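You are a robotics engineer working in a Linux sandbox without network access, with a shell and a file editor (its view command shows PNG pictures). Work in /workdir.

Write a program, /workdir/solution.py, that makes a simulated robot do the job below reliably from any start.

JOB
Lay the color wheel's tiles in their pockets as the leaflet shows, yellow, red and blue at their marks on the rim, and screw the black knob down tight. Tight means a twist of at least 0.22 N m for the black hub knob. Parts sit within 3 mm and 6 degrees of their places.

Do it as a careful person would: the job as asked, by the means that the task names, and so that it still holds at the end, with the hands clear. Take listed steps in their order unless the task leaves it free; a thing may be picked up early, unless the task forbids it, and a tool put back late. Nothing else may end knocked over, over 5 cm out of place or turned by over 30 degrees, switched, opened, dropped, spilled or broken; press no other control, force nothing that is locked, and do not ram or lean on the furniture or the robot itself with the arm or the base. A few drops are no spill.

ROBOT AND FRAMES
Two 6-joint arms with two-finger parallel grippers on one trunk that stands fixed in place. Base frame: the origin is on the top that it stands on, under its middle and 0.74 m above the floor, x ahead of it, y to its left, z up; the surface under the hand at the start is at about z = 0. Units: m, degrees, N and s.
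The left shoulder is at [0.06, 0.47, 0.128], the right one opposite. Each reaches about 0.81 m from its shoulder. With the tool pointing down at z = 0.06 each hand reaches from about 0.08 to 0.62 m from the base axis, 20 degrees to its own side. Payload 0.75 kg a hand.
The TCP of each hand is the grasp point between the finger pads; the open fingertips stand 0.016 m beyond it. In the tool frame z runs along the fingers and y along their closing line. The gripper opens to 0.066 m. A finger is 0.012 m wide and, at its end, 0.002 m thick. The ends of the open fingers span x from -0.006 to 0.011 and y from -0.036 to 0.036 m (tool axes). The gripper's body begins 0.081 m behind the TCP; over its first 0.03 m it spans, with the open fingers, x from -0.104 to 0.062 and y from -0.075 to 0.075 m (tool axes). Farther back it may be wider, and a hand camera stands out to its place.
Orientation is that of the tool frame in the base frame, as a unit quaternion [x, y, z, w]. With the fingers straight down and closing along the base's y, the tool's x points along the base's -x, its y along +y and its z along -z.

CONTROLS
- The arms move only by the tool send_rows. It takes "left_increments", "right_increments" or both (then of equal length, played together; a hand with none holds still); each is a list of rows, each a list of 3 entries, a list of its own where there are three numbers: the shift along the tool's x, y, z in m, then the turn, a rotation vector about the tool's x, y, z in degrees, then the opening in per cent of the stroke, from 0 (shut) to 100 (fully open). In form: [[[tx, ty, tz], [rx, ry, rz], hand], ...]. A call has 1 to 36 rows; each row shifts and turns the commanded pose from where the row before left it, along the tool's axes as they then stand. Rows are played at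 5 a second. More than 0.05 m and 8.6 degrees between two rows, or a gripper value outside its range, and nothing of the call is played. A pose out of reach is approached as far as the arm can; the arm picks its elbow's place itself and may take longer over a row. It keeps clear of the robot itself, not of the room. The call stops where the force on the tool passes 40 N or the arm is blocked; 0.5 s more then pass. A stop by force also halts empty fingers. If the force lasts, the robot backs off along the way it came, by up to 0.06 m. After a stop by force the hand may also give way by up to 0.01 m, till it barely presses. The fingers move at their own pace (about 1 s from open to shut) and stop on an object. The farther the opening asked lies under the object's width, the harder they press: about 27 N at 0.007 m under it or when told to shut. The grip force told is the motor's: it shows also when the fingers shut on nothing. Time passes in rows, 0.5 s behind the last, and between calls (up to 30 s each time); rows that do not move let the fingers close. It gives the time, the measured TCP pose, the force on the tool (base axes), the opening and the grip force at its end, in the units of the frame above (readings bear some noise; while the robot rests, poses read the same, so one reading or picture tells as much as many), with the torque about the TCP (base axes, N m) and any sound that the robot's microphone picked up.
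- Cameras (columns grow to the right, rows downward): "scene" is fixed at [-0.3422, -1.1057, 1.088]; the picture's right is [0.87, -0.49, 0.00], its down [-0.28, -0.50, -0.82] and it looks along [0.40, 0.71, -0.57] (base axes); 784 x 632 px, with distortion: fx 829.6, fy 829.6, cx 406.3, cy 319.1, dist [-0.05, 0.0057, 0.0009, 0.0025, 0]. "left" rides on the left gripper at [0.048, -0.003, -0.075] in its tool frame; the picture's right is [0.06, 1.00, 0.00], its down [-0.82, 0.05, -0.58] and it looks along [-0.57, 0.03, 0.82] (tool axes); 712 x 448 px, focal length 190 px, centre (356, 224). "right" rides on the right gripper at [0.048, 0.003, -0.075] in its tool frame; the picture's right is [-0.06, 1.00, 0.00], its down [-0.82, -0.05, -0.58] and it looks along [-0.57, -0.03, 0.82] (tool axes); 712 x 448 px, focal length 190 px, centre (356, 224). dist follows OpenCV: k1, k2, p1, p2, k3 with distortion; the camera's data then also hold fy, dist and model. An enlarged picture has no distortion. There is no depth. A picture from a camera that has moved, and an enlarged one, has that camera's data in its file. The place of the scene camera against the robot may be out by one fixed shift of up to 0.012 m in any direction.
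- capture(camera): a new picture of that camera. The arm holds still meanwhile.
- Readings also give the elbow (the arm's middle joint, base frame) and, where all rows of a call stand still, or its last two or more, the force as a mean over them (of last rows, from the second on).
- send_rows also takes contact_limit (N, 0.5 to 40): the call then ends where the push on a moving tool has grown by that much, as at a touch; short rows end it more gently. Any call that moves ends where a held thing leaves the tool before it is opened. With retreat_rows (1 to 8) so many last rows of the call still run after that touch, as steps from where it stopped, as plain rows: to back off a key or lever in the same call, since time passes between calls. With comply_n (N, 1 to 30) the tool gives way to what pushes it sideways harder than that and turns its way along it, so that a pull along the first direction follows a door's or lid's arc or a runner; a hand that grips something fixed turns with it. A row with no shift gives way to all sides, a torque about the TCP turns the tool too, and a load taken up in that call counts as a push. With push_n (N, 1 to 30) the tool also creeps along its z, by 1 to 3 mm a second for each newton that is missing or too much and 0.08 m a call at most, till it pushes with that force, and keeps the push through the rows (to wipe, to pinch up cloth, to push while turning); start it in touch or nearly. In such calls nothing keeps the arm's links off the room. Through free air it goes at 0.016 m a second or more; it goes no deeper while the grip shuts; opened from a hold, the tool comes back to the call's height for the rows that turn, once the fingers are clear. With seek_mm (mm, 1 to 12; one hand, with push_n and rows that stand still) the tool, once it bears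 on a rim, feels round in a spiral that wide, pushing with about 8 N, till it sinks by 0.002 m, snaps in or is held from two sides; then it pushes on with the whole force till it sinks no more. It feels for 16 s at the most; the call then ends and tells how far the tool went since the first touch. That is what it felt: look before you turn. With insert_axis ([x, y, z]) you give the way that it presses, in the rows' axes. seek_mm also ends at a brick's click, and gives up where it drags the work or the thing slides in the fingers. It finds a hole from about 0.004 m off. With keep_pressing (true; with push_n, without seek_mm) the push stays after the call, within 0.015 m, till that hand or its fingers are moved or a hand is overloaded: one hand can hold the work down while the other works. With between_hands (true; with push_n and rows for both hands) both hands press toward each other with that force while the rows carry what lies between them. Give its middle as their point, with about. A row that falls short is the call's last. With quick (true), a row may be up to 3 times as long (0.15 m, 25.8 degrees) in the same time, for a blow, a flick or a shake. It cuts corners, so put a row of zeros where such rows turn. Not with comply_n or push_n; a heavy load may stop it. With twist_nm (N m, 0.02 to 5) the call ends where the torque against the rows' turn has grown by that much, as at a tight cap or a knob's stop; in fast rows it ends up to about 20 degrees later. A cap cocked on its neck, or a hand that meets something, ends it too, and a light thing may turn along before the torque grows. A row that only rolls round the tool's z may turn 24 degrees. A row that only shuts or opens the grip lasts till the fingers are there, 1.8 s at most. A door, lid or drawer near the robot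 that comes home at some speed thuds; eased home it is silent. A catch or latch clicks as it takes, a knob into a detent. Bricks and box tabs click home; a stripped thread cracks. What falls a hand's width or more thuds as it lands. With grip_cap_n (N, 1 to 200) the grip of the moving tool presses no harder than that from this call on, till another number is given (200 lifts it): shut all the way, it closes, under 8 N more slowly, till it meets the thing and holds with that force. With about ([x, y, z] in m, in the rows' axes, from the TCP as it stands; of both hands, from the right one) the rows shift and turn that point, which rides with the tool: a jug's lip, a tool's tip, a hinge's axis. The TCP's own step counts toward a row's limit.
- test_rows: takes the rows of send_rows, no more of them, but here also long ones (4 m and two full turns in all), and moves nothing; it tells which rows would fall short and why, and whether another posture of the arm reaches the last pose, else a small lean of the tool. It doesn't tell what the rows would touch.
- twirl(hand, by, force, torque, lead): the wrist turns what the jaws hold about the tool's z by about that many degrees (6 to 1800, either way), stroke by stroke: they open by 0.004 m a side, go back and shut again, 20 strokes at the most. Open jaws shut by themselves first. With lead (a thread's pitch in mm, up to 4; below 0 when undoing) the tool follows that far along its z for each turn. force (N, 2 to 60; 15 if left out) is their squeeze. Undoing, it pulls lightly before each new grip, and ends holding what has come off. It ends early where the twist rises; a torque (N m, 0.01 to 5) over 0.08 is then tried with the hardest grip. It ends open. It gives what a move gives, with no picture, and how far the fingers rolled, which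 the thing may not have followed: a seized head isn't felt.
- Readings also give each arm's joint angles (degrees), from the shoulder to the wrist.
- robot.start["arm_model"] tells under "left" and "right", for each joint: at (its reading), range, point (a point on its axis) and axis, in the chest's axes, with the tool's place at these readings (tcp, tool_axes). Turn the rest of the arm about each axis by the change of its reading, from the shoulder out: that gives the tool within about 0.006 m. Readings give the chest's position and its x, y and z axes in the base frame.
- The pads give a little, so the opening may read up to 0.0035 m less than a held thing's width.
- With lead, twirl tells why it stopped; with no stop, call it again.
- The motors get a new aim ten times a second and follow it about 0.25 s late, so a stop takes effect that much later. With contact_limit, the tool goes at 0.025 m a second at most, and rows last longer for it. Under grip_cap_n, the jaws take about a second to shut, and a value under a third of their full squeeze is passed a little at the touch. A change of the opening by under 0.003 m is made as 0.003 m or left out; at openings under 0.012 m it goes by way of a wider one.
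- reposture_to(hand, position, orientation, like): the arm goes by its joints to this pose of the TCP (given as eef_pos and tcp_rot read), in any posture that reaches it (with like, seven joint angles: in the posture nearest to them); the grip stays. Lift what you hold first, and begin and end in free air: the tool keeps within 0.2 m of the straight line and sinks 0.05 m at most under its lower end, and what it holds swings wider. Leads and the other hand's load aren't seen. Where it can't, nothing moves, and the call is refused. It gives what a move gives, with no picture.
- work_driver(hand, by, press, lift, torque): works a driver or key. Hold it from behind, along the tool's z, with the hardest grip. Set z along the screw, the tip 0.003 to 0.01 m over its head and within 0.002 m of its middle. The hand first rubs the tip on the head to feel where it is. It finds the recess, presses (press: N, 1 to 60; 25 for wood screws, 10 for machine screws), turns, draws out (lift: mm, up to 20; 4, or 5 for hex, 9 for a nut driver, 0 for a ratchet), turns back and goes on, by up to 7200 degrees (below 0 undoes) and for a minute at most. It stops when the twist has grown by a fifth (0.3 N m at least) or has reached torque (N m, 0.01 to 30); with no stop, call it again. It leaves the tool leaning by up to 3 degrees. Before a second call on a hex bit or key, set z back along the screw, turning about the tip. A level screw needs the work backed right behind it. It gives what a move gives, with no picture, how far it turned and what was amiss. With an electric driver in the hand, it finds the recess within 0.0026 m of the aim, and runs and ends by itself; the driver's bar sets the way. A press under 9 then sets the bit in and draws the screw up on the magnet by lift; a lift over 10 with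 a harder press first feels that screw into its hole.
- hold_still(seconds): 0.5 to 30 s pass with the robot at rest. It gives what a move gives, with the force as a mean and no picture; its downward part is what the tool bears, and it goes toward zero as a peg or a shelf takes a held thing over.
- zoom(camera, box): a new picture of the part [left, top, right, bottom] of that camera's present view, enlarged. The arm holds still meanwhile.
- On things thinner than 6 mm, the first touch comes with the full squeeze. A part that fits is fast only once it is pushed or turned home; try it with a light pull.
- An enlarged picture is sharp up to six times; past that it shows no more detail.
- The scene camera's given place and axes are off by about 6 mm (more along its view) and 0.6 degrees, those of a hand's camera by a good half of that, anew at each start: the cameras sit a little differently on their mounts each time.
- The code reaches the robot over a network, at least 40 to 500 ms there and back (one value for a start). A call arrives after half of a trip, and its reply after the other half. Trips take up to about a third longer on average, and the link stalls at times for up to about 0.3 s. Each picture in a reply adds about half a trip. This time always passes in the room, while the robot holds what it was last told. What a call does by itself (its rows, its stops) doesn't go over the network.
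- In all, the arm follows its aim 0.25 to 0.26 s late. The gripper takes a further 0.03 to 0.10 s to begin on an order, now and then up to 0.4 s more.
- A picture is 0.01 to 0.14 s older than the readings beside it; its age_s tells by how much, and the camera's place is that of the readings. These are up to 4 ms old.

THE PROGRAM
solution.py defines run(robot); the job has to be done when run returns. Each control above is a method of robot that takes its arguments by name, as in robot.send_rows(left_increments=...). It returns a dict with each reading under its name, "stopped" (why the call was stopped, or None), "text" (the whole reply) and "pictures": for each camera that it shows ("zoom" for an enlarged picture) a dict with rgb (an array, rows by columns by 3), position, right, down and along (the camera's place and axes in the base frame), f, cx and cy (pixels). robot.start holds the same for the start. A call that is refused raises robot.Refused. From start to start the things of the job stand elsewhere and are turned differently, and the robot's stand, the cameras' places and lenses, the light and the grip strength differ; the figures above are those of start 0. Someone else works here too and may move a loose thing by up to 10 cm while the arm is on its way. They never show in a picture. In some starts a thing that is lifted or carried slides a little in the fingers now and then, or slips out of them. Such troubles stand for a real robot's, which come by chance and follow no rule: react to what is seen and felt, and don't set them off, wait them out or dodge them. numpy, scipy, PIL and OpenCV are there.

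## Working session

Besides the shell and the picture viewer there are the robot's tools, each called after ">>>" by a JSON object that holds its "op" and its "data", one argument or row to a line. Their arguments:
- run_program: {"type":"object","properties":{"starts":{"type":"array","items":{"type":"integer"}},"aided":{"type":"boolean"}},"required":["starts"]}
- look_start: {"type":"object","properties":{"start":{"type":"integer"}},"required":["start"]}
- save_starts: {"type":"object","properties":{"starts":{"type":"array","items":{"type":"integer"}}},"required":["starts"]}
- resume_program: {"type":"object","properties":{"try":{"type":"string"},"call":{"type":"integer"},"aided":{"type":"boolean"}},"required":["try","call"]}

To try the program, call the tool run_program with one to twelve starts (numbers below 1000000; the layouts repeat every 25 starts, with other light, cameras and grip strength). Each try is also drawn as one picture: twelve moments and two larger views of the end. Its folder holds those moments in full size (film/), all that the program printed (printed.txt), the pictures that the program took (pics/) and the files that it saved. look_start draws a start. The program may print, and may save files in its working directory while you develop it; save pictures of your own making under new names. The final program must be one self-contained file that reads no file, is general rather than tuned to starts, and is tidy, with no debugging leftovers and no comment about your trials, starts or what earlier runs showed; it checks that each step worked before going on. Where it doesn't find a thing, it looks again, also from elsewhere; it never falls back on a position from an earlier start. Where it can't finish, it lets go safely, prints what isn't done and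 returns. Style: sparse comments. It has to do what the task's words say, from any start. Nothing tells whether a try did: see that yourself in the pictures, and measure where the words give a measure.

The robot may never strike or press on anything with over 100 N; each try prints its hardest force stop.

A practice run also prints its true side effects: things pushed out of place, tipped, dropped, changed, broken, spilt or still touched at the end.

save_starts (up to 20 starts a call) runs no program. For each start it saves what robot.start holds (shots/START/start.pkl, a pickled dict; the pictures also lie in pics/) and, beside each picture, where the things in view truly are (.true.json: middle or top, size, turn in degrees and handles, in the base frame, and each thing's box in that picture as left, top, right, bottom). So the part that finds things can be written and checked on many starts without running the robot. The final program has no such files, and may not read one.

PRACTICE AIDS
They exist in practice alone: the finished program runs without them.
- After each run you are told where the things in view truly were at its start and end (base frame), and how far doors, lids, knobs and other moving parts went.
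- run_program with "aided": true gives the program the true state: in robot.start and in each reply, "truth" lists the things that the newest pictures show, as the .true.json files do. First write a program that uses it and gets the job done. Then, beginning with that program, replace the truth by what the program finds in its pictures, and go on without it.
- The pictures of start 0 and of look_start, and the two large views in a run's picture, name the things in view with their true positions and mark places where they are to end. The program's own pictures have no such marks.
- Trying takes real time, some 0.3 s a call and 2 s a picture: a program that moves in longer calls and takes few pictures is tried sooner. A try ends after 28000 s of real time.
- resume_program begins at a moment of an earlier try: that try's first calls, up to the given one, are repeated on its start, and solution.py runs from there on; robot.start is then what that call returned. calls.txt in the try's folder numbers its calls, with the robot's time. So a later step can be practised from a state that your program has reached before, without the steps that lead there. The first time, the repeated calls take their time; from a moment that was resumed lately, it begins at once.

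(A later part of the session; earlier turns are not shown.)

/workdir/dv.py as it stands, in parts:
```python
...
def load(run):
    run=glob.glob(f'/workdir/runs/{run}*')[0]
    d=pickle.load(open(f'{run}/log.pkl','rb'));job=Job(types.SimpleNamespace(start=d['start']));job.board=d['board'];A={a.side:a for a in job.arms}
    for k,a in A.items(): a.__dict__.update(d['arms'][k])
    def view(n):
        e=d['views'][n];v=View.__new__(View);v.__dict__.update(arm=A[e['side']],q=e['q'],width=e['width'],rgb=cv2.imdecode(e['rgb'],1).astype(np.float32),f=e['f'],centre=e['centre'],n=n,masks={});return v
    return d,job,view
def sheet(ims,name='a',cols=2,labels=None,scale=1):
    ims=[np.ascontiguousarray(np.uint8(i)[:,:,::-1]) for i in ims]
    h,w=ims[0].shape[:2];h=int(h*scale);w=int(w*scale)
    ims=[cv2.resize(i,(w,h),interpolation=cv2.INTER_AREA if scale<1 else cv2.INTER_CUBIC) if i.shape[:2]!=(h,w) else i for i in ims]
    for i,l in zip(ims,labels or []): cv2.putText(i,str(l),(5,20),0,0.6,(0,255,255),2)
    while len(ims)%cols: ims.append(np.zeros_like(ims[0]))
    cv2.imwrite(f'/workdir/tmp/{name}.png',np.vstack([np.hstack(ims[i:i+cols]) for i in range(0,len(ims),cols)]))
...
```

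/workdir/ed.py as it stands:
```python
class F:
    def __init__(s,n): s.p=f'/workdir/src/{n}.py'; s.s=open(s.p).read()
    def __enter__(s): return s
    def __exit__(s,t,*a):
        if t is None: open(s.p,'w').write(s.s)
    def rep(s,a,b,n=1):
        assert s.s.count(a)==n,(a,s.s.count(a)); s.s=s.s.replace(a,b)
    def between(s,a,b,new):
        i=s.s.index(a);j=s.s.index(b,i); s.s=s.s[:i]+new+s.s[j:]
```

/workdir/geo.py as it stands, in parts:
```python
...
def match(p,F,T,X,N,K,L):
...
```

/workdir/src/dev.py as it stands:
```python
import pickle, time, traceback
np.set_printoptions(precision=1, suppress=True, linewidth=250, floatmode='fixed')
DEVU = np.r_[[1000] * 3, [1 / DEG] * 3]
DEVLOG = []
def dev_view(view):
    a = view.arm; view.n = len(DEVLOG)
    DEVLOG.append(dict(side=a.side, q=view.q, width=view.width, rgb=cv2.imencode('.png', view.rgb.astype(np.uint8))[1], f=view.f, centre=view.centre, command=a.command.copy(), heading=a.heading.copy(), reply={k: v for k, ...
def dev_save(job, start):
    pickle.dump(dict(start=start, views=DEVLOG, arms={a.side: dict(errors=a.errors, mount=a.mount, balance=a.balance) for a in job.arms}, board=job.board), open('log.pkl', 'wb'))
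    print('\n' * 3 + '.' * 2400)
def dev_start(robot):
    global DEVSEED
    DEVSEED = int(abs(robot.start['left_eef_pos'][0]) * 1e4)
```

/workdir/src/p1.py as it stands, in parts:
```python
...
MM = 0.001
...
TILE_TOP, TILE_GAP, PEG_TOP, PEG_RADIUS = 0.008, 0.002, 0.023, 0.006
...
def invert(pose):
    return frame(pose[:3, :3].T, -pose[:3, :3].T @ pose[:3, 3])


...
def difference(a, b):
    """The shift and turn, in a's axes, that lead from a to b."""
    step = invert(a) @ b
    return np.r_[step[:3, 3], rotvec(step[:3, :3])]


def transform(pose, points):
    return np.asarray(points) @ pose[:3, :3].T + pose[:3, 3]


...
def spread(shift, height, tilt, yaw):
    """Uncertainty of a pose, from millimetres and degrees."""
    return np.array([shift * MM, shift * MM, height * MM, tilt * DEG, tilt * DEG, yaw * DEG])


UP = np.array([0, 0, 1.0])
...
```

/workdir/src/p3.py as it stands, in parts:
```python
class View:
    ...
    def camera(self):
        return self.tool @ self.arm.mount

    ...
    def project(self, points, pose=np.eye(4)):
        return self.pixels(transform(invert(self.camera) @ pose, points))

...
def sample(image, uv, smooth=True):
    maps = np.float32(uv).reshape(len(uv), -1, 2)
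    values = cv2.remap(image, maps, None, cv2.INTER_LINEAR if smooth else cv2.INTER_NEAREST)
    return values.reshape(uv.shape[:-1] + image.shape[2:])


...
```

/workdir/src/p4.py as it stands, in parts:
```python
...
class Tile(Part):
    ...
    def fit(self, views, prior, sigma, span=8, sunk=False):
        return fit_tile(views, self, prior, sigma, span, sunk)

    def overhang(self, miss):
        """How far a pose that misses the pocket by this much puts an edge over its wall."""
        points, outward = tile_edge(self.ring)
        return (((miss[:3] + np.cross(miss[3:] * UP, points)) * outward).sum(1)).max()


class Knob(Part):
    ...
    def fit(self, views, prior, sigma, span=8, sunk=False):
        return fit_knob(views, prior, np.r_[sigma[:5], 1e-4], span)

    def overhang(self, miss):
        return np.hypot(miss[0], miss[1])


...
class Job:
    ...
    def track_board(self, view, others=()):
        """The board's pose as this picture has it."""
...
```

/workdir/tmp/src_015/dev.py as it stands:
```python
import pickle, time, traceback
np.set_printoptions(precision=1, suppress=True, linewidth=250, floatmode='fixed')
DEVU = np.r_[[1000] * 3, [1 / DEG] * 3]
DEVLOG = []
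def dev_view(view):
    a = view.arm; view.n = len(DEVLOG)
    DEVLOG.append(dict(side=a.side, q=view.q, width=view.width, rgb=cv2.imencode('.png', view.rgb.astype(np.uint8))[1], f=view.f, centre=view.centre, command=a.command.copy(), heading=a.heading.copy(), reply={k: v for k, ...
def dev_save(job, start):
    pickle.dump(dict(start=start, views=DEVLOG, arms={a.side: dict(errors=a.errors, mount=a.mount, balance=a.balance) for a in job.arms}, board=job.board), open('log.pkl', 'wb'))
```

```bash
cd /workdir && sed -n 21,62p runs/019_start105/printed.txt | cut -c1-200; echo; sed -n 132,176p runs/019_start108/printed.txt | cut -c1-200;  grep -n "^ seat" runs/019*/printed.txt | awk '$(NF-8)<0.7 || $NF>1.2 || $7<0.7' | cut -c1-140 | head -30
```

```text
missing []
dark blue tile right 2.0 turn 0 tilt 0 [ 378.8 -167.8    0.0] [204.0  56.0] t 114.1
 pick 22 0.99 92 [-0.2  0.0 -0.4  0.0  0.0  0.1] [-0.7  0.4 -1.5  0.2 -0.2  0.2]
 pick 23 1.00 72 [ 0.2 -0.0  0.1 -0.0  0.1 -0.0] [-1.1  1.0 -0.2 -0.1  0.0 -0.2]
 width 0.0104 32.7 [ 0.1 -0.3  1.1  0.0  0.1 -0.1]
 set S 0 0 24 1.00 70 [ 0.1  0.1 -0.0  0.2  1.4  0.1]   | [-6.0 -6.4  4.3 -5.3  2.7  0.5] 0.0 h 56.9
 set S 0 0 25 0.99 69 [-0.0 -0.0 -0.0  0.0 -0.3  0.0]   | [ 1.5  0.1  3.1  0.2 -0.5  0.1] 0.0 h 7.0
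 set S 0 1 26 0.99 70 [-0.1  0.1  0.0  0.3 -0.2 -0.1]   | [ 1.6 -0.7  0.8  0.0 -0.4 -0.0] 0.0 h 0.8
dark blue tile left 0.0 turn 0 tilt 0 [205.6  55.3   0.8] None t 63.5
 pick 27 1.00 92 [ 0.8  0.6  0.2  0.1  0.1 -0.3] [ 2.3 -2.6  0.9 -0.1 -0.0 -0.2]
 pick 28 1.00 71 [-0.2  0.1  0.2 -0.0  0.1  0.1] [ 1.4 -1.7  0.5 -0.3 -0.1  0.4]
 width 0.0104 32.5 [ 0.8 -0.4  1.1  0.1  0.2 -0.1]
 board? 0.13 264 29
Trying again: the board was lost from view.
 set S 0 0 31 1.00 69 [-0.1  0.1 -0.1  0.1  0.5  0.0]   | [-2.9 12.3  3.7  6.9  2.7  0.3] 0.0 h 54.6
 set S 0 0 32 1.00 69 [-0.0 -0.0  0.0  0.2 -0.7  0.1]   | [ 0.8  0.1  3.0  0.3 -0.6  0.2] 0.0 h 9.6
 set S 0 1 33 1.00 69 [-0.1  0.0  0.0  0.1 -0.5  0.1]   | [ 0.5  0.9  1.9  0.1 -0.5  0.3] 0.0 h 1.8
 set S 0 2 34 1.00 69 [-0.3  0.1  0.1 -0.1  0.1  0.1]   | [ 0.6  1.0  0.9  0.1 -0.3  0.3] 0.0 h 0.9
 search 35
dark blue tile left 0.3 turn -30 tilt 0 [205.9  52.9   0.0] None t 178.8
 pick 36 1.00 79 [-0.1 -0.2  0.6  0.0  0.0 -0.0] [ 0.9 -1.7  1.3  0.0  0.2  0.2]
 pick 37 0.98 62 [-0.2 -0.0  0.5  0.0  0.1  0.1] [ 0.0 -1.4 -0.0  0.1 -0.1  0.4]
 width 0.0104 33.1 [ 0.1  0.7  2.1 -0.2  0.1 -0.1]
 board? 0.12 281 38
Trying again: the board was lost from view.
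 set S 0 0 40 0.98 64 [ 0.2  0.0 -1.0 -0.1  0.0 -3.1]   | [-3.3 11.5  3.9  6.7  2.5 -2.9] 0.0 h 56.3
 set S 0 0 41 1.00 65 [-0.1 -0.0  0.1  0.3 -0.5 -0.1]   | [-0.5  0.7  3.0  0.2 -0.7 -0.2] 0.0 h 8.1
 set S 0 1 42 0.98 65 [-0.2 -0.1  0.2  0.2 -0.3  0.1]   | [-0.8  1.4  1.4  0.2 -0.6 -0.2] 0.0 h 1.4
 search 43
knob? 43 [110.0  46.3  -0.1] 1.00 22
dark blue tile left 0.5 turn 45 tilt 0 [204.1  53.2   0.0] None t 213.4
 pick 44 0.93 84 [-0.1 -0.2  1.1  0.1  0.0 -0.0] [-1.4 -1.2  1.5  0.4 -0.1 -0.0]
 pick 45 0.92 53 [-0.3  0.2 -0.3  0.1  0.0  0.1] [ 0.6 -0.4 -0.4  0.1  0.2 -0.1]
 width 0.0104 33.1 [ 0.0 -0.3  0.7 -0.0 -0.0 -0.1]
 board? 0.08 318 46
 set S 0 0 46 0.98 57 [-0.4 -0.6 -0.1  0.1  1.6 -0.1] | 0.08 318 [-0.9  1.6  1.0  1.0] | [34.8 17.5  3.2  1.7 -4.1  0.4] 38.7 h 38.6
 set S 0 0 47 0.98 55 [-0.0 -0.0 -0.0  0.1  0.3  0.1] | 0.84 306 [-0.2  0.1 -0.1 -0.0] | [11.1  3.7  3.2  1.6 -5.4 -0.4] 12.0 h 39.3
 set S 0 0 48 0.96 57 [-0.2  0.1  0.2 -0.3 -0.2 -0.1] | 0.86 265 [ 0.2  0.1  0.0 -0.0] | [ 0.5 -0.3  3.0 -0.3 -0.3 -0.0] 0.5 h 9.0
 set S 0 1 49 1.00 58 [-0.5 -0.1  0.4 -0.7 -0.4 -0.3] | 0.85 238 [-0.1 -0.2  0.0  0.0] | [ 0.5 -0.1  1.0 -0.4 -0.6  0.1] 0.5 h 0.9
 seat dark blue tile 50 0.81 75 [ 0.1  0.2  0.5  0.0 -0.0 -0.2] 0.4
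dark red tile left 1.2 turn 105 tilt 0 [610.6 482.8   0.0] None t 243.6
 pick 51 1.00 92 [ 0.9 -0.1 -3.0 -0.2 -0.0  0.4] [ 0.2  0.6  0.3  0.1 -0.0  0.2]

 set S 0 0 105 0.86 59 [ 0.5  0.1 -0.6 -0.4 -1.0  0.6] | 0.78 414 [-0.1  0.2  0.4  0.1] | [ 0.4 -1.4  3.1 -1.2 -0.6  0.3] 1.1 h 7.6
  wide 0.83 0.81 [ 0.6  0.2 -0.2 -0.0 -2.8  0.3]
 set S 1 0 106 0.83 59 [ 0.5  0.2 -0.7 -0.8 -1.0  0.3] | 0.77 415 [ 0.1 -0.1  0.2 -0.0] | [-0.7 -0.6  3.1 -0.5  0.4  0.2] 1.0 h 8.4
 set S 1 1 107 0.90 59 [-1.4 -1.1  1.2 -0.3  0.1  0.2] | 0.77 390 [-0.0 -0.1  0.3  0.0] | [-1.4 -1.8  4.5 -0.2  0.7  0.1] 2.3 h 3.6
 set S 0 0 108 0.88 59 [ 0.8  0.2 -0.6 -0.9 -1.3  0.1] | 0.79 414 [-0.2  0.0  0.3  0.0] | [ 0.9  0.7  3.2 -0.0 -0.4  0.1] 1.0 h 10.9
 set S 1 0 109 0.86 59 [ 1.0  0.3 -0.7 -1.0 -1.4 -0.1] | 0.75 421 [ 0.0 -0.1  0.3 -0.0] | [-1.4 -0.2  3.1 -0.3  0.2 -0.3] 1.4 h 9.7
 set S 2 0 110 0.86 59 [ 0.8  0.1 -0.7 -1.0 -1.4 -0.1] | 0.77 417 [ 0.1 -0.0  0.2 -0.0] | [-1.3 -0.0  3.1 -0.2  0.1 -0.2] 1.3 h 8.8
 set S 2 1 111 0.92 59 [-1.4 -1.0  1.3 -0.3 -0.1  0.0] | 0.79 395 [0.0 0.1 0.4 0.1] | [-1.8 -1.4  5.0  0.2  0.6 -0.3] 2.2 h 4.0
  wide 0.81 0.88 [ 1.4  0.2 -0.7 -1.1 -3.7 -0.7]
 set S 0 0 112 0.81 59 [ 1.1  0.2 -0.6 -0.9 -1.5 -0.6] | 0.79 422 [-0.3  0.1  0.5  0.0] | [ 0.5  1.9  3.1  0.3 -0.2 -0.4] 1.5 h 9.0
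  wide 0.81 0.86 [ 1.0  0.2 -0.5 -0.9 -3.1 -0.2]
 set S 1 0 113 0.81 59 [ 0.8  0.2 -0.7 -1.0 -1.4 -0.0] | 0.77 416 [ 0.1 -0.0  0.3 -0.0] | [-0.5 -1.0  3.1 -0.1  0.3  0.6] 1.2 h 8.7
 set S 2 0 114 0.92 59 [ 0.8  0.0 -0.6 -0.8 -1.4 -0.0] | 0.78 419 [ 0.1 -0.1  0.4 -0.0] | [ 0.8 -0.9  3.1  0.2  0.1  0.1] 1.1 h 9.9
 set S 2 1 115 0.92 59 [-1.4 -1.3  1.4 -1.1 -0.2 -0.0] | 0.80 404 [0.2 0.0 0.4 0.1] | [-0.6 -1.0  4.2  0.0  0.0 -0.6] 1.4 h 3.2
  wide 0.81 0.91 [ 1.3  0.2 -0.4 -1.3 -4.0 -1.1]
 set S 0 0 116 0.81 59 [ 1.2  0.2 -0.6 -1.3 -1.5 -1.0] | 0.77 426 [-0.2  0.1  0.3 -0.0] | [-0.2  1.4  3.1 -0.4  0.2 -0.8] 1.4 h 8.8
 set S 1 0 117 0.88 59 [ 1.0  0.1 -0.7 -1.4 -1.3 -0.8] | 0.78 423 [ 0.1 -0.1  0.4 -0.0] | [-0.4  0.5  3.1 -0.0  0.0  0.1] 0.7 h 8.5
 set S 1 1 118 0.92 59 [-1.2 -1.1  1.4 -0.6 -0.6 -0.5] | 0.78 402 [ 0.2 -0.0  0.3  0.0] | [-1.8 -1.2  4.8  0.3  0.4  0.6] 2.5 h 3.8
 set S 0 0 119 0.88 58 [ 0.7  0.4 -0.4 -1.5 -1.1 -0.6] | 0.69 420 [-0.1 -0.2  0.3  0.0] | [-1.0 -1.0  3.1 -0.3  0.5  0.2] 1.4 h 8.0
 set S 1 0 120 0.88 59 [ 0.8  0.2 -0.4 -1.0 -1.2 -0.2] | 0.74 411 [-0.2  0.2  0.5 -0.1] | [ 1.6  0.7  3.1  0.8 -0.4  0.4] 1.6 h 9.2
 set S 2 0 121 0.86 59 [ 0.9  0.2 -0.5 -0.9 -1.3 -0.2] | 0.69 419 [0.2 0.1 0.3 0.1] | [-0.4 -0.9  3.1 -0.0 -0.3 -0.1] 1.1 h 8.6
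 set S 2 1 122 0.92 59 [-1.3 -1.2  1.5 -0.8 -0.3 -0.6] | 0.72 383 [0.1 0.0 0.4 0.1] | [-1.8 -2.0  4.2 -0.2  0.1 -0.3] 2.7 h 3.1
 set S 0 0 123 0.88 59 [ 0.7  0.2 -0.2 -1.3 -1.3 -0.8] | 0.74 417 [ 0.0 -0.3  0.4 -0.1] | [-0.9 -0.2  3.1 -0.5  0.1 -0.7] 1.1 h 8.0
 set S 1 0 124 0.88 59 [ 0.9  0.2 -0.4 -1.2 -1.4 -0.7] | 0.69 421 [-0.2  0.0  0.2  0.0] | [-1.0 -0.5  3.1  0.4  0.1 -0.0] 1.1 h 8.6
 set S 1 1 125 0.92 59 [-0.8 -1.2  1.5 -0.9 -1.1 -1.0] | 0.71 392 [ 0.0  0.4  0.5 -0.0] | [-1.6 -2.9  7.8  0.1  0.1 -0.2] 3.4 h 6.9
  wide 0.78 0.81 [ 1.3  0.2 -0.0 -0.6 -4.6 -1.6]
 set S 0 0 126 0.78 59 [ 1.1  0.3 -0.6 -1.1 -1.4 -1.4] | 0.70 420 [-0.1 -0.4  0.3 -0.0] | [ 0.3 -0.8  3.1  0.2  0.1 -0.6] 0.8 h 9.3
 set S 0 1 127 0.90 58 [-1.0 -1.1  1.6 -0.3 -1.4 -2.2] | 0.77 407 [ 0.2 -0.0  0.4  0.0] | [-0.7 -0.5  4.4  0.4  0.1 -0.8] 1.1 h 3.2
Trying again: the bright green tile did not go down.
 set S 0 0 129 0.95 58 [-0.7 -0.9  1.1  0.6 -0.6 -2.9]   | [-8.3 -3.9  3.2 -1.9  4.0 -2.9] 0.0 h 57.1
 set S 0 0 130 0.95 58 [-0.0  0.0 -0.1 -0.2 -0.7 -0.1]   | [-1.7  0.0  3.0 -0.2 -0.4 -0.2] 0.0 h 7.8
 set S 0 1 131 0.95 58 [-0.1  0.0 -0.0  0.1 -0.3 -0.2]   | [-2.2 -0.3 -0.6 -0.2 -0.1 -0.2] 0.0 h -0.7
 search 132
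bright green tile right 2.2 turn 0 tilt 0 [365.5 -66.9   0.0] [204.0 -56.0] t 536.9
 pick 133 0.04 73 [ 2.0 -1.4  0.0  0.0  0.0 -0.2] [ 1.6  0.4  1.4  0.3 -0.1 -0.0]
Trying again: the bright green tile is not where it was.
 search 135
bright green tile right 2.5 turn -30 tilt 0 [417.6 -73.5   0.0] [204.0 -56.0] t 550.3
 pick 136 1.00 73 [ 0.5 -0.5 -0.5  0.0  0.0  0.2] [-0.7  0.7  2.1  0.1 -0.3  0.5]
 pick 137 0.98 44 [-0.0 -0.1  0.1 -0.0  0.0  0.1] [ 0.1 -0.7  1.3  0.0  0.1  0.1]
 width 0.0106 32.7 [ 0.0  0.8  0.8 -0.0 -0.1 -0.1]
 set S 0 0 138 0.96 46 [-0.2  0.2 -0.3 -0.4  0.3  0.1]   | [-3.7 -8.5  2.8 -7.0  2.5  0.4] 0.0 h 58.2
 set S 0 0 139 0.96 46 [-0.0  0.0 -0.1  0.2 -0.3 -0.2]   | [ 0.7  0.7  2.9  0.0 -0.1 -0.5] 0.0 h 8.5
 set S 0 1 140 1.00 46 [ 0.1 -0.1 -0.2  0.2 -0.0 -0.1]   | [ 0.5 -0.4  0.1  0.1  0.0 -0.5] 0.0 h 0.2
bright green tile left 0.2 turn -15 tilt 0 [204.4 -56.4   0.3] None t 533.6
runs/019_start105/printed.txt:274: seat dark blue tile 212 0.00 24 [0.0 0.0 0.0 0.0 0.0 0.0] 0.0
runs/019_start108/printed.txt:51: seat dark red tile 44 0.88 76 [1.2 0.0 0.6 0.1 0.1 0.9] 1.8
runs/019_start108/printed.txt:302: seat dark blue tile 236 0.00 24 [0.0 0.0 0.0 0.0 0.0 0.0] 0.0
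runs/019_start111/printed.txt:272: seat dark blue tile 222 0.00 16 [0.0 0.0 0.0 0.0 0.0 0.0] 0.0
runs/019_start115/printed.txt:70: seat dark yellow tile 57 0.91 80 [-1.3 -0.3  0.8 -0.0 -0.0 -0.5] 1.4
runs/019_start115/printed.txt:123: seat bright blue tile 99 0.50 66 [ 0.6 -0.6  0.4 -0.0  0.0  1.5] 1.6
runs/019_start115/printed.txt:246: seat dark blue tile 197 0.00 0 [0.0 0.0 0.0 0.0 0.0 0.0] 0.0
runs/019_start116/printed.txt:242: seat dark blue tile 197 0.00 13 [0.0 0.0 0.0 0.0 0.0 0.0] 0.0
runs/019_start117/printed.txt:243: seat dark blue tile 191 0.00 24 [ 0.0  0.0  0.0 -0.0  0.0 -0.0] 0.0
runs/019_start139/printed.txt:101: seat bright red tile 81 0.86 70 [1.3 2.1 0.6 0.0 0.0 0.3] 2.0
runs/019_start139/printed.txt:102: seat bright red tile 82 0.75 73 [0.3 1.4 0.5 0.0 0.0 0.8] 1.4
runs/019_start139/printed.txt:206: seat dark blue tile 164 0.00 17 [0.0 0.0 0.0 0.0 0.0 0.0] 0.0
runs/019_start139/printed.txt:213: seat bright red tile 164 1.00 70 [ 1.2  1.8  0.4  0.0 -0.0 -0.0] 1.9
runs/019_start139/printed.txt:225: seat bright red tile 165 1.00 43 [ 1.3  1.4  0.1  0.0  0.0 -0.0] 1.8
runs/019_start139/printed.txt:226: seat bright red tile 166 0.90 60 [1.2 2.2 0.3 0.1 0.0 0.5] 1.8
runs/019_start139/printed.txt:227: seat bright red tile 167 1.00 70 [ 1.4  1.6  0.3  0.0 -0.0 -0.0] 2.0
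runs/019_start139/printed.txt:241: seat dark blue tile 179 0.00 19 [0.0 0.0 0.0 0.0 0.0 0.0] 0.0
runs/019_start143/printed.txt:223: seat dark blue tile 183 0.00 20 [0.0 0.0 0.0 0.0 0.0 0.0] 0.0
```

```bash
cd /workdir && sed -n 92,103p runs/019_start139/printed.txt | cut -c1-200; sed -n 226,241p runs/019_start139/printed.txt | cut -c1-200; sed -n 124,131p runs/019_start108/printed.txt | cut -c1-200; cat > tmp/z.py <<'E'
import sys; sys.path.insert(0,'/workdir')
from dv import *
ims=[];lab=[]
for run,ns in (('019_start139',(79,80,81,82,164,167)),('019_start108',(102,106,107))):
    d,job,view=load(run)
    for n in ns:
        ims.append(cv2.resize(view(n).rgb[70:300,196:516],None,fx=2,fy=2,interpolation=cv2.INTER_CUBIC).clip(0,255));lab.append(n)
sheet(ims,labels=lab,cols=3)
E
python tmp/z.py
```

```text
 pick 73 1.00 73 [ 0.6 -0.4  0.5  0.0  0.0  0.2] [ 0.2  0.8  0.7  0.1 -0.2  0.4]
 pick 74 1.00 53 [-0.1 -0.1 -0.0  0.0  0.1  0.1] [-0.8 -0.0  0.1 -0.1 -0.2  0.5]
 width 0.0105 24.4 [ 0.8  0.6  0.2 -0.2  0.0 -0.0]
 set S 0 0 75 1.00 54 [-0.5 -0.2  0.7  0.8  0.1  0.3] | 0.76 447 [ 0.3  0.6  0.1 -0.0] | [ 0.3 -9.7  3.5 -5.7  0.5  0.2] 8.3 h 38.9
 set S 0 0 76 1.00 54 [ 0.1  0.1 -0.5 -0.0 -0.1 -0.3] | 0.79 367 [ 0.0 -0.5  0.1  0.3] | [ 0.2  1.4  3.0  0.0 -0.2 -0.4] 1.1 h 7.9
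 set S 1 0 77 1.00 54 [ 0.0  0.1 -0.5 -0.0 -0.0 -0.3] | 0.79 371 [-0.3 -0.0  0.1 -0.0] | [-0.4  0.9  3.0  0.4  0.2  0.2] 1.1 h 9.3
 set S 1 1 78 0.93 55 [-0.5  1.1  0.2  3.0  1.1 -0.1] | 0.72 342 [ 0.2  0.0 -0.1  0.0] | [0.3 1.2 3.1 1.9 0.7 0.2] 0.9 h 2.7
 set S 1 2 79 0.96 54 [-0.5  1.2  0.2  3.2  1.5 -0.0] | 0.79 343 [ 0.2 -0.1 -0.1 -0.1] | [0.4 1.2 2.8 1.6 1.0 0.2] 0.9 h 2.5
 set S 1 3 80 0.96 54 [-0.6  1.2  1.4  3.3  1.5  0.1] | 0.73 334 [-0.3 -0.2 -0.0  0.1] | [0.3 1.4 2.2 1.5 0.9 0.3] 1.1 h 1.3
 seat bright red tile 81 0.86 70 [1.3 2.1 0.6 0.0 0.0 0.3] 2.0
 seat bright red tile 82 0.75 73 [0.3 1.4 0.5 0.0 0.0 0.8] 1.4
bright yellow tile left 0.0 turn 0 tilt 0 [412.4 542.5   0.0] None t 379.1
 seat bright red tile 166 0.90 60 [1.2 2.2 0.3 0.1 0.0 0.5] 1.8
 seat bright red tile 167 1.00 70 [ 1.4  1.6  0.3  0.0 -0.0 -0.0] 2.0
bright red tile left 0.0 turn 0 tilt 0 [332.3 275.1  20.0] None t 688.2
 pick 168 0.99 73 [ 0.3  0.6  2.2  0.0  0.0 -0.4] [-0.8 -0.1  1.8  0.0 -0.2 -0.5]
 pick 169 0.98 53 [-0.2  0.1  1.3  0.0  0.1  0.1] [-1.0  0.3  1.1  0.0 -0.3  0.3]
 width 0.0109 24.9 [ 1.8 -1.3  1.1 -0.0  0.5  0.3]
 set S 0 0 170 0.98 54 [-0.7  0.2 -0.3  0.5  0.5  1.1] | 0.76 701 [0.3 0.3 0.5 0.0] | [-1.3 -9.7  3.5 -5.8  0.9  1.1] 9.2 h 38.8
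 set S 0 0 171 0.93 54 [-0.2 -0.0  0.1  0.4  0.2  0.2] | 0.75 576 [-0.1 -0.2  0.6  0.1] | [-0.5  1.3  3.0  0.6  0.0  0.3] 1.6 h 7.6
 set S 1 0 172 0.96 54 [-0.2  0.0  0.4  0.2 -0.0  0.2] | 0.73 599 [-0.2  0.3  0.5 -0.0] | [-0.7  0.4  3.0 -0.2 -0.2 -0.1] 0.8 h 8.9
 set S 1 1 173 0.98 54 [-0.3  0.6  0.4  2.7  1.1  1.0] | 0.82 533 [0.1 0.0 0.4 0.0] | [-0.1  1.6  4.1  0.9  0.3  0.3] 1.6 h 4.1
 set S 0 0 174 0.96 53 [-0.2  0.1  0.3  0.3  0.1  1.6] | 0.74 598 [-0.1 -0.1  0.5  0.0] | [-0.5  0.6  3.0  0.4  0.3  1.4] 1.4 h 9.4
 set S 1 0 175 1.00 53 [-0.2 -0.0  0.2  0.1  0.2  1.3] | 0.83 563 [ 0.1  0.1  0.4 -0.0] | [ 1.3  0.0  3.0 -0.3 -0.1  0.0] 1.3 h 8.7
 set S 2 0 176 0.98 53 [-0.3  0.1  0.5  0.2  0.2  1.6] | 0.83 554 [0.2 0.0 0.7 0.0] | [ 0.6  0.6  3.0  0.3 -0.2  0.1] 0.8 h 8.8
 set S 2 1 177 0.98 53 [-0.4  0.1  0.5  0.2  1.6  1.5] | 0.81 525 [ 0.0 -0.3  0.5  0.0] | [-0.1 -0.9  0.9 -0.2  0.5  0.0] 0.8 h 1.0
 seat bright red tile 178 0.93 72 [ 0.1 -0.7  0.4  0.0 -0.0  0.0] 0.5
 seat dark blue tile 179 0.00 19 [0.0 0.0 0.0 0.0 0.0 0.0] 0.0
 set S 0 0 99 1.00 55 [-0.1 -0.1  0.1 -0.0  0.1  0.0] | 0.83 413 [ 0.3  0.0 -0.2  0.1] | [ 0.5  0.4  3.0 -0.1 -0.2 -0.1] 0.7 h 6.3
 set S 0 1 100 1.00 55 [-0.1  0.1  0.2 -0.1 -0.7 -0.2] | 0.84 383 [ 0.1  0.2 -0.1 -0.1] | [-0.6 -0.2  1.2 -0.1 -0.6 -0.3] 0.6 h 1.2
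 seat bright yellow tile 101 1.00 72 [-0.0 -0.3  0.6  0.0 -0.1 -0.2] 0.4
bright green tile left 2.4 turn 0 tilt 24 [365.5 -68.6   0.0] None t 452.1
 pick 102 0.99 69 [-0.4  0.4 -0.5  0.0  0.1 -0.2] [ 0.2 -2.1  1.1  0.1  0.1  0.2]
 pick 103 0.95 58 [ 0.3  0.0 -0.1 -0.0  0.0  0.0] [ 1.3  1.4  0.1 -0.2  0.1 -0.1]
 width 0.0106 33.2 [ 1.4 -0.8  0.9  0.1  0.0 -0.1]
 set S 0 0 104 0.88 59 [-0.2  1.0 -0.7 -0.7  0.0 -0.4] | 0.87 442 [0.5 0.0 0.0 0.0] | [ 1.2  7.6  4.0  3.6 -1.4 -0.6] 6.1 h 38.0
```

View /workdir/tmp/a.png

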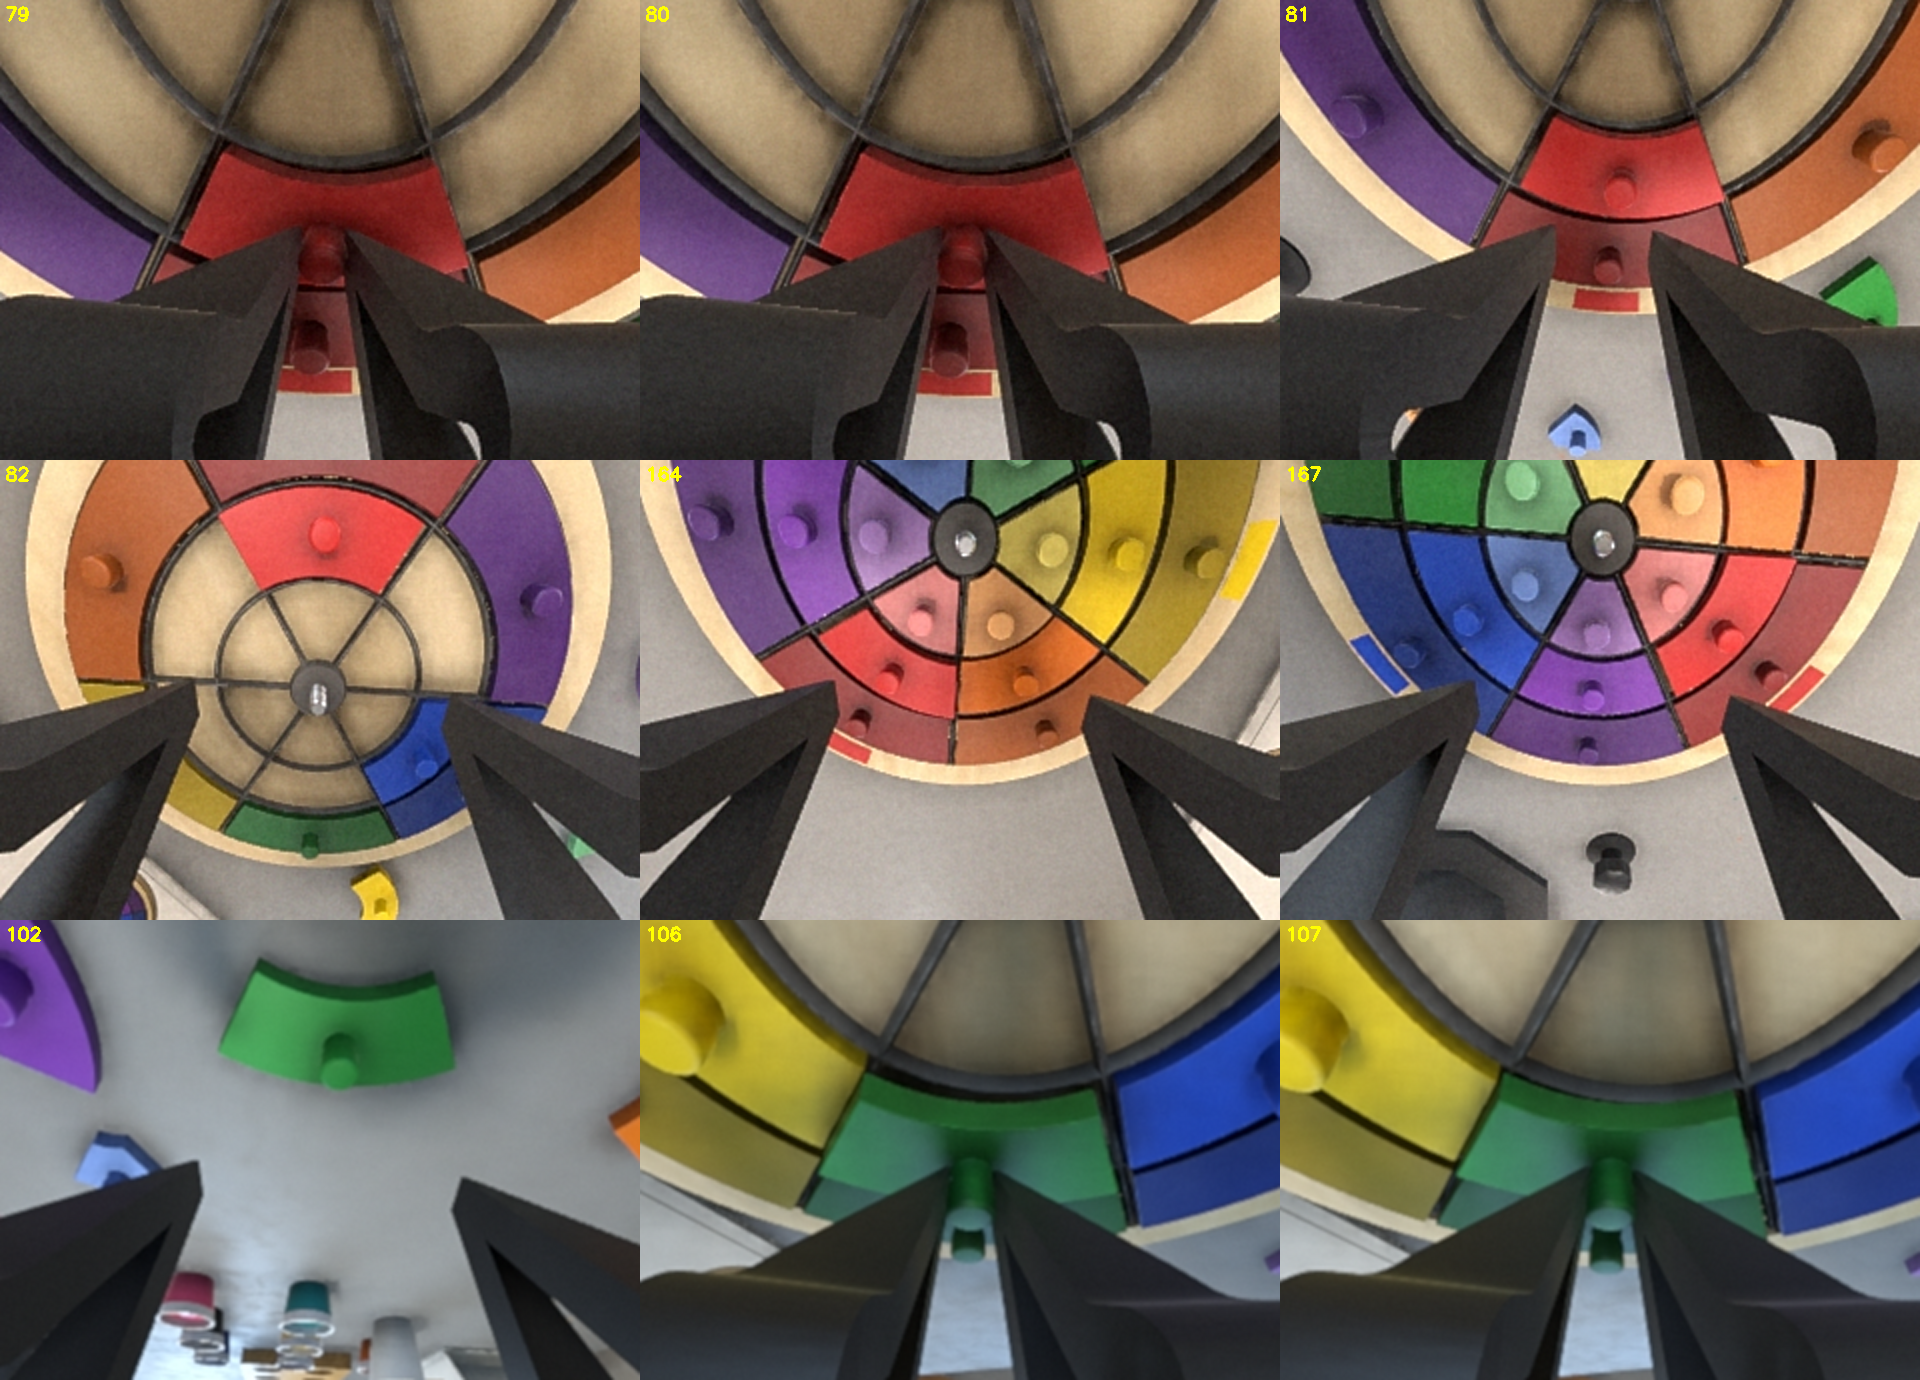

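```bash
cd /workdir && python - <<'E'
from ed import F
with F('p3') as f:
    f.rep('''        self.arm, self.width, self.masks = arm, arm.width, {}
''','''        self.arm, self.width, self.masks = arm, arm.width, {}
''')
    f.rep('''    """A hand camera's picture and the arm's posture when it was taken."""
''','''    """A hand camera's picture and the arm's posture when it was taken."""

    correction = np.eye(4)
''')
    f.rep("        return self.tool @ self.arm.mount\n","        return self.correction @ self.tool @ self.arm.mount\n")
E
cat > t7.py <<'E'
from dv import *
import re,io,contextlib
R=[]
for run in sys.argv[1:]:
    d,job,view=load(run);name={t.name:t for t in job.tiles}
    L=open(glob.glob(f'runs/{run}*')[0]+'/printed.txt').read().split('\n')
    seats=[];prev=''
    for l in L:
        m=re.match(r' seat (\w+ \w+ tile) (\d+)',l)
        if m and prev.startswith(' set') and len(seats)<18: seats.append((name[m[1]],int(m[2])))
        prev=l
    V=[];first=True
    for t,n in seats:
        v=view(n)
        with contextlib.redirect_stdout(io.StringIO()):
            try: b=job.track_board(v,[(t,job.board@t.pocket)])
            except Trouble: continue
        t.seat=t.pocket;v.correction=invert(b);V.append((t,v))
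    for i,(t,v) in enumerate(V):
        c=v.camera[:3,3];p=t.pocket[:3,3]
        def sc(w):
            e=w.camera[:3,3];a,b=(c-p)/(c-p)[2],(e-p)/(e-p)[2]
            vis=sample(w.free,w.project(t.outline+TILE_TOP*UP,t.pocket),False).mean()
            return (vis>.8)*(np.linalg.norm(b[:2])<.75)*np.linalg.norm(a-b)
        o=[w for _,w in V[i+1:]]
        if not o: continue
        w=max(o,key=sc)
        if sc(w)<.35: continue
        f=t.fit([v,w],t.pocket,spread(1.2,1.5,2.5,2),5,True);m=difference(t.pocket,f.pose)
        z=transform(invert(t.pocket)@f.pose,t.outline)[:,2]
        R.append((f.share,m[2]/MM,z.max()/MM,(z.max()-z.min())/MM,t.overhang(m)/MM))
        if R[-1][2]>2 or f.share<.75 or R[-1][4]>1: print(run,t.name,v.n,w.n,'%.2f'%sc(w),'%.2f'%f.share,m*DEVU,np.array(R[-1][2:]))
np.set_printoptions(precision=2);print(len(R));print(np.percentile(R,[0,5,50,95,100],axis=0))
E
python t7.py 019_start139 019_start108 019_start115 019_start116 019_start117 019_start111 019_start143
```

```text
019_start115 dark red tile 46 143 0.45 0.78 [-0.7 -0.1  1.0  0.8  1.0  0.4] [2.1 2.0 0.9]
019_start115 dark yellow tile 57 143 0.48 0.97 [-1.0 -0.3  1.3 -1.0 -0.1 -0.4] [2.3 2.0 1.1]
019_start115 bright red tile 109 162 0.38 0.97 [ 0.3 -0.3  0.9 -1.5 -1.7 -0.0] [2.1 2.5 0.4]
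019_start111 light blue tile 156 191 0.39 0.95 [-0.2 -0.1  2.0  2.1 -1.3  0.5] [3.0 1.8 0.3]
40
[[ 0.78 -0.39 -0.16  0.09  0.11]
 [ 0.85 -0.23  0.11  0.29  0.19]
 [ 0.98  0.49  0.89  0.88  0.46]
 [ 1.00  1.34  2.13  1.97  0.82]
 [ 1.00  1.96  3.01  2.46  1.12]]
```

```bash
cd /workdir && ls && ls src runs && wc -l src/*.py && cat build.sh && cat src/p1.py
```

```text
ana1.py
ana10.py
ana11.py
ana12.py
ana13.py
ana14.py
ana2.py
ana3.py
ana4.py
ana5.py
ana6.py
ana7.py
ana8.py
ana9.py
b10.py
b11.py
b2.py
b3.py
b4.py
b5.py
b6.py
b7.py
b8.py
b9.py
bench.py
build.sh
dv.py
e1.py
e2.py
e3.py
ed.py
exp.py
geo.py
lib0.py
pics
runs
sheet.py
shots
show.py
solution.py
src
st.py
start0
t1.py
t2.py
t3.py
t4.py
t5.py
t6.py
t7.py
tmp
runs:
002_start1
004_start7
005_start7
006_start3
006_start7
007_start7
008_start7
009_start10
009_start13
009_start3
009_start6
010_start3
011_start3
012_start3
013_start3
013_start6
014_start3
015_start10
015_start13
015_start3
015_start7
016_start13
017_start100
017_start104
017_start112
017_start124
018_start101
018_start102
018_start109
018_start114
018_start118
018_start149
019_start105
019_start108
019_start111
019_start115
019_start116
019_start117
019_start139
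019_start143

src:
dev.py
p1.py
p2.py
p3.py
p4.py
x0.py
x1.py
x2.py
x3.py
x4.py
   13 src/dev.py
  148 src/p1.py
  203 src/p2.py
  554 src/p3.py
  674 src/p4.py
    1 src/x0.py
   24 src/x1.py
   13 src/x2.py
   62 src/x3.py
   42 src/x4.py
 1734 total
#!/bin/bash
cd /workdir; cat src/p1.py src/p2.py src/p3.py src/p4.py src/dev.py src/$1.py > solution.py; python -c "import solution"
"""Lays the colour wheel's tiles in their pockets and screws the hub knob tight.

The hand cameras do all the measuring. Each arm is first calibrated on the board; a part is
then steered to its place by fitting it and the board in the same picture.
"""
from contextlib import suppress
from dataclasses import dataclass
from functools import cached_property, lru_cache

import cv2
import numpy as np
from scipy.optimize import least_squares
from scipy.spatial.transform import Rotation

DEG = np.pi / 180
MM = 0.001

# The board's frame has x toward the yellow mark; a tile's frame lies under its peg, x outward.
BOARD_RADIUS, RIM_RADIUS, HUB_RADIUS = 0.137, 0.1218, 0.015
FLOOR, RIB_TOP, RIM_TOP, STUD_TOP = 0.020, 0.0248, 0.026, 0.046
RIB_RADII = (0.052, 0.086)
RINGS = {"dark": (0.088, 0.120, 0.104), "bright": (0.054, 0.084, 0.069),
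         "light": (0.016, 0.050, 0.036)}  # inner, outer and peg radius
SECTORS = {"blue": 120, "red": -120, "yellow": 0, "green": 60, "purple": 180, "orange": -60}
MARKS = ("yellow", "red", "blue")
TILE_TOP, TILE_GAP, PEG_TOP, PEG_RADIUS = 0.008, 0.002, 0.023, 0.006
FLANGE_RADIUS, FLANGE_TOP, HEAD_RADIUS, HEAD_BOTTOM, KNOB_TOP = 0.021, 0.003, 0.0148, 0.021, 0.0345
THREAD_TOP, KNOB_HOME = 0.0373, 0.0285  # the knob's underside when set on, and when screwed down
STROKE = 150 * DEG  # the wrist rolls from -STROKE to STROKE
FINAL_TWIST = 0.47  # as read, which includes up to 0.16 N m of the wrist's friction
HUES = {"red": (-35, 9, 0.28), "orange": (9, 36, 0.37), "yellow": (44, 80, 0.38),
        "green": (100, 178, 0.22), "blue": (-160, -115, 0.28),
        "purple": (-115, -65, 0.22)}  # range of hue, and least chroma
WOOD_HUE = 40

# Outline of one finger as its camera sees it, in tool axes, y counted from the pad.
FINGER_EDGES = MM * np.array([[[19.76, 27.34, -41.26], [10.23, 6.82, 5.86]],
                              [[11.61, 0.0, 16.0], [1.2, 0.0, 16.0]],
                              [[-1.4, 0.0, 16.0], [-24.08, 6.29, -46.48]]])
KNUCKLE = MM * np.array([[26.1, 80.0, -47.0], [26.5, 15.0, -45.0]])
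# Half of the hand's outline (x, y) at several z, in tool axes.
HAND_SECTIONS = {
    0.0: [(0.012, 0.02), (-0.012, 0.02)],
    -0.05: [(0.03, 0.06), (-0.03, 0.06)],
    -0.081: [(0.062, 0.025), (0.04, 0.075), (-0.04, 0.075), (-0.104, 0.025)],
    -0.13: [(0.062, 0.025), (0.04, 0.075), (-0.04, 0.075), (-0.108, 0.025)],
    -0.22: [(0.04, 0.04), (-0.04, 0.04)]}
FINGERTIPS = np.array([(x, y, 0.016) for x in (-0.006, 0.011) for y in (-0.036, 0.036)])
# Tilts of a grasp and their costs; those above zero bring the hand's bulky side down.
TILTS = {0: 0.0, 12: 1.2, -12: 1.2, 24: 2.4, -24: 2.4, -32: 4.5, -40: 7.0}
TRUNK_RADIUS, FOOT_RADIUS = 0.04, 0.083
LEAFLET_HEIGHT, WALL = 0.29, 0.19  # the wall stands this far behind the leaflet's foot
CARRY = 0.058  # a part's underside clears every peg and the stud at this height
CLEAR = 0.085  # this height clears the knob on its stud, and the paint pots
POTS = 0.25  # this far right of the board, the hand or its load may come over the pots
WIDE = 0.066


class Trouble(Exception):
    """A step could not be done."""


def rot_z(angle):
    c, s = np.cos(angle), np.sin(angle)
    return np.array([[c, -s, 0], [s, c, 0], [0, 0, 1.0]])


def rot_y(angle):
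    c, s = np.cos(angle), np.sin(angle)
    return np.array([[c, 0, s], [0, 1.0, 0], [-s, 0, c]])


def rot(vector):
    return cv2.Rodrigues(np.array(vector, float))[0]


def rotvec(matrix):
    return Rotation.from_matrix(matrix).as_rotvec()


def frame(rotation=None, position=(0, 0, 0)):
    pose = np.eye(4)
    if rotation is not None:
        pose[:3, :3] = rotation
    pose[:3, 3] = position
    return pose


def flat(x, y, z=0.0, yaw=0.0):
    return frame(rot_z(yaw), (x, y, z))


def invert(pose):
    return frame(pose[:3, :3].T, -pose[:3, :3].T @ pose[:3, 3])


def nudge(vector):
    return frame(rot(vector[3:6]), vector[:3])


def difference(a, b):
    """The shift and turn, in a's axes, that lead from a to b."""
    step = invert(a) @ b
    return np.r_[step[:3, 3], rotvec(step[:3, :3])]


def transform(pose, points):
    return np.asarray(points) @ pose[:3, :3].T + pose[:3, 3]


def raised(pose, by):
    return flat(0, 0, by) @ pose


def yaw_of(pose):
    return np.arctan2(pose[1, 0], pose[0, 0])


def tilt_of(pose):
    return np.arccos(min(1.0, abs(pose[2, 2])))


def levelled(pose, z=0.0):
    return flat(pose[0, 3], pose[1, 3], z, yaw_of(pose))


def wrap(angle):
    return (angle + np.pi) % (2 * np.pi) - np.pi


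def directions(angles):
    return np.stack([np.cos(angles), np.sin(angles), np.zeros_like(angles)], -1)


def circles(radius, heights, count=12):
    ring = radius * directions(np.arange(count) * 2 * np.pi / count)
    return np.vstack([ring + [0, 0, z] for z in heights])


def spread(shift, height, tilt, yaw):
    """Uncertainty of a pose, from millimetres and degrees."""
    return np.array([shift * MM, shift * MM, height * MM, tilt * DEG, tilt * DEG, yaw * DEG])


UP = np.array([0, 0, 1.0])
DOWN = rot_y(np.pi)
```

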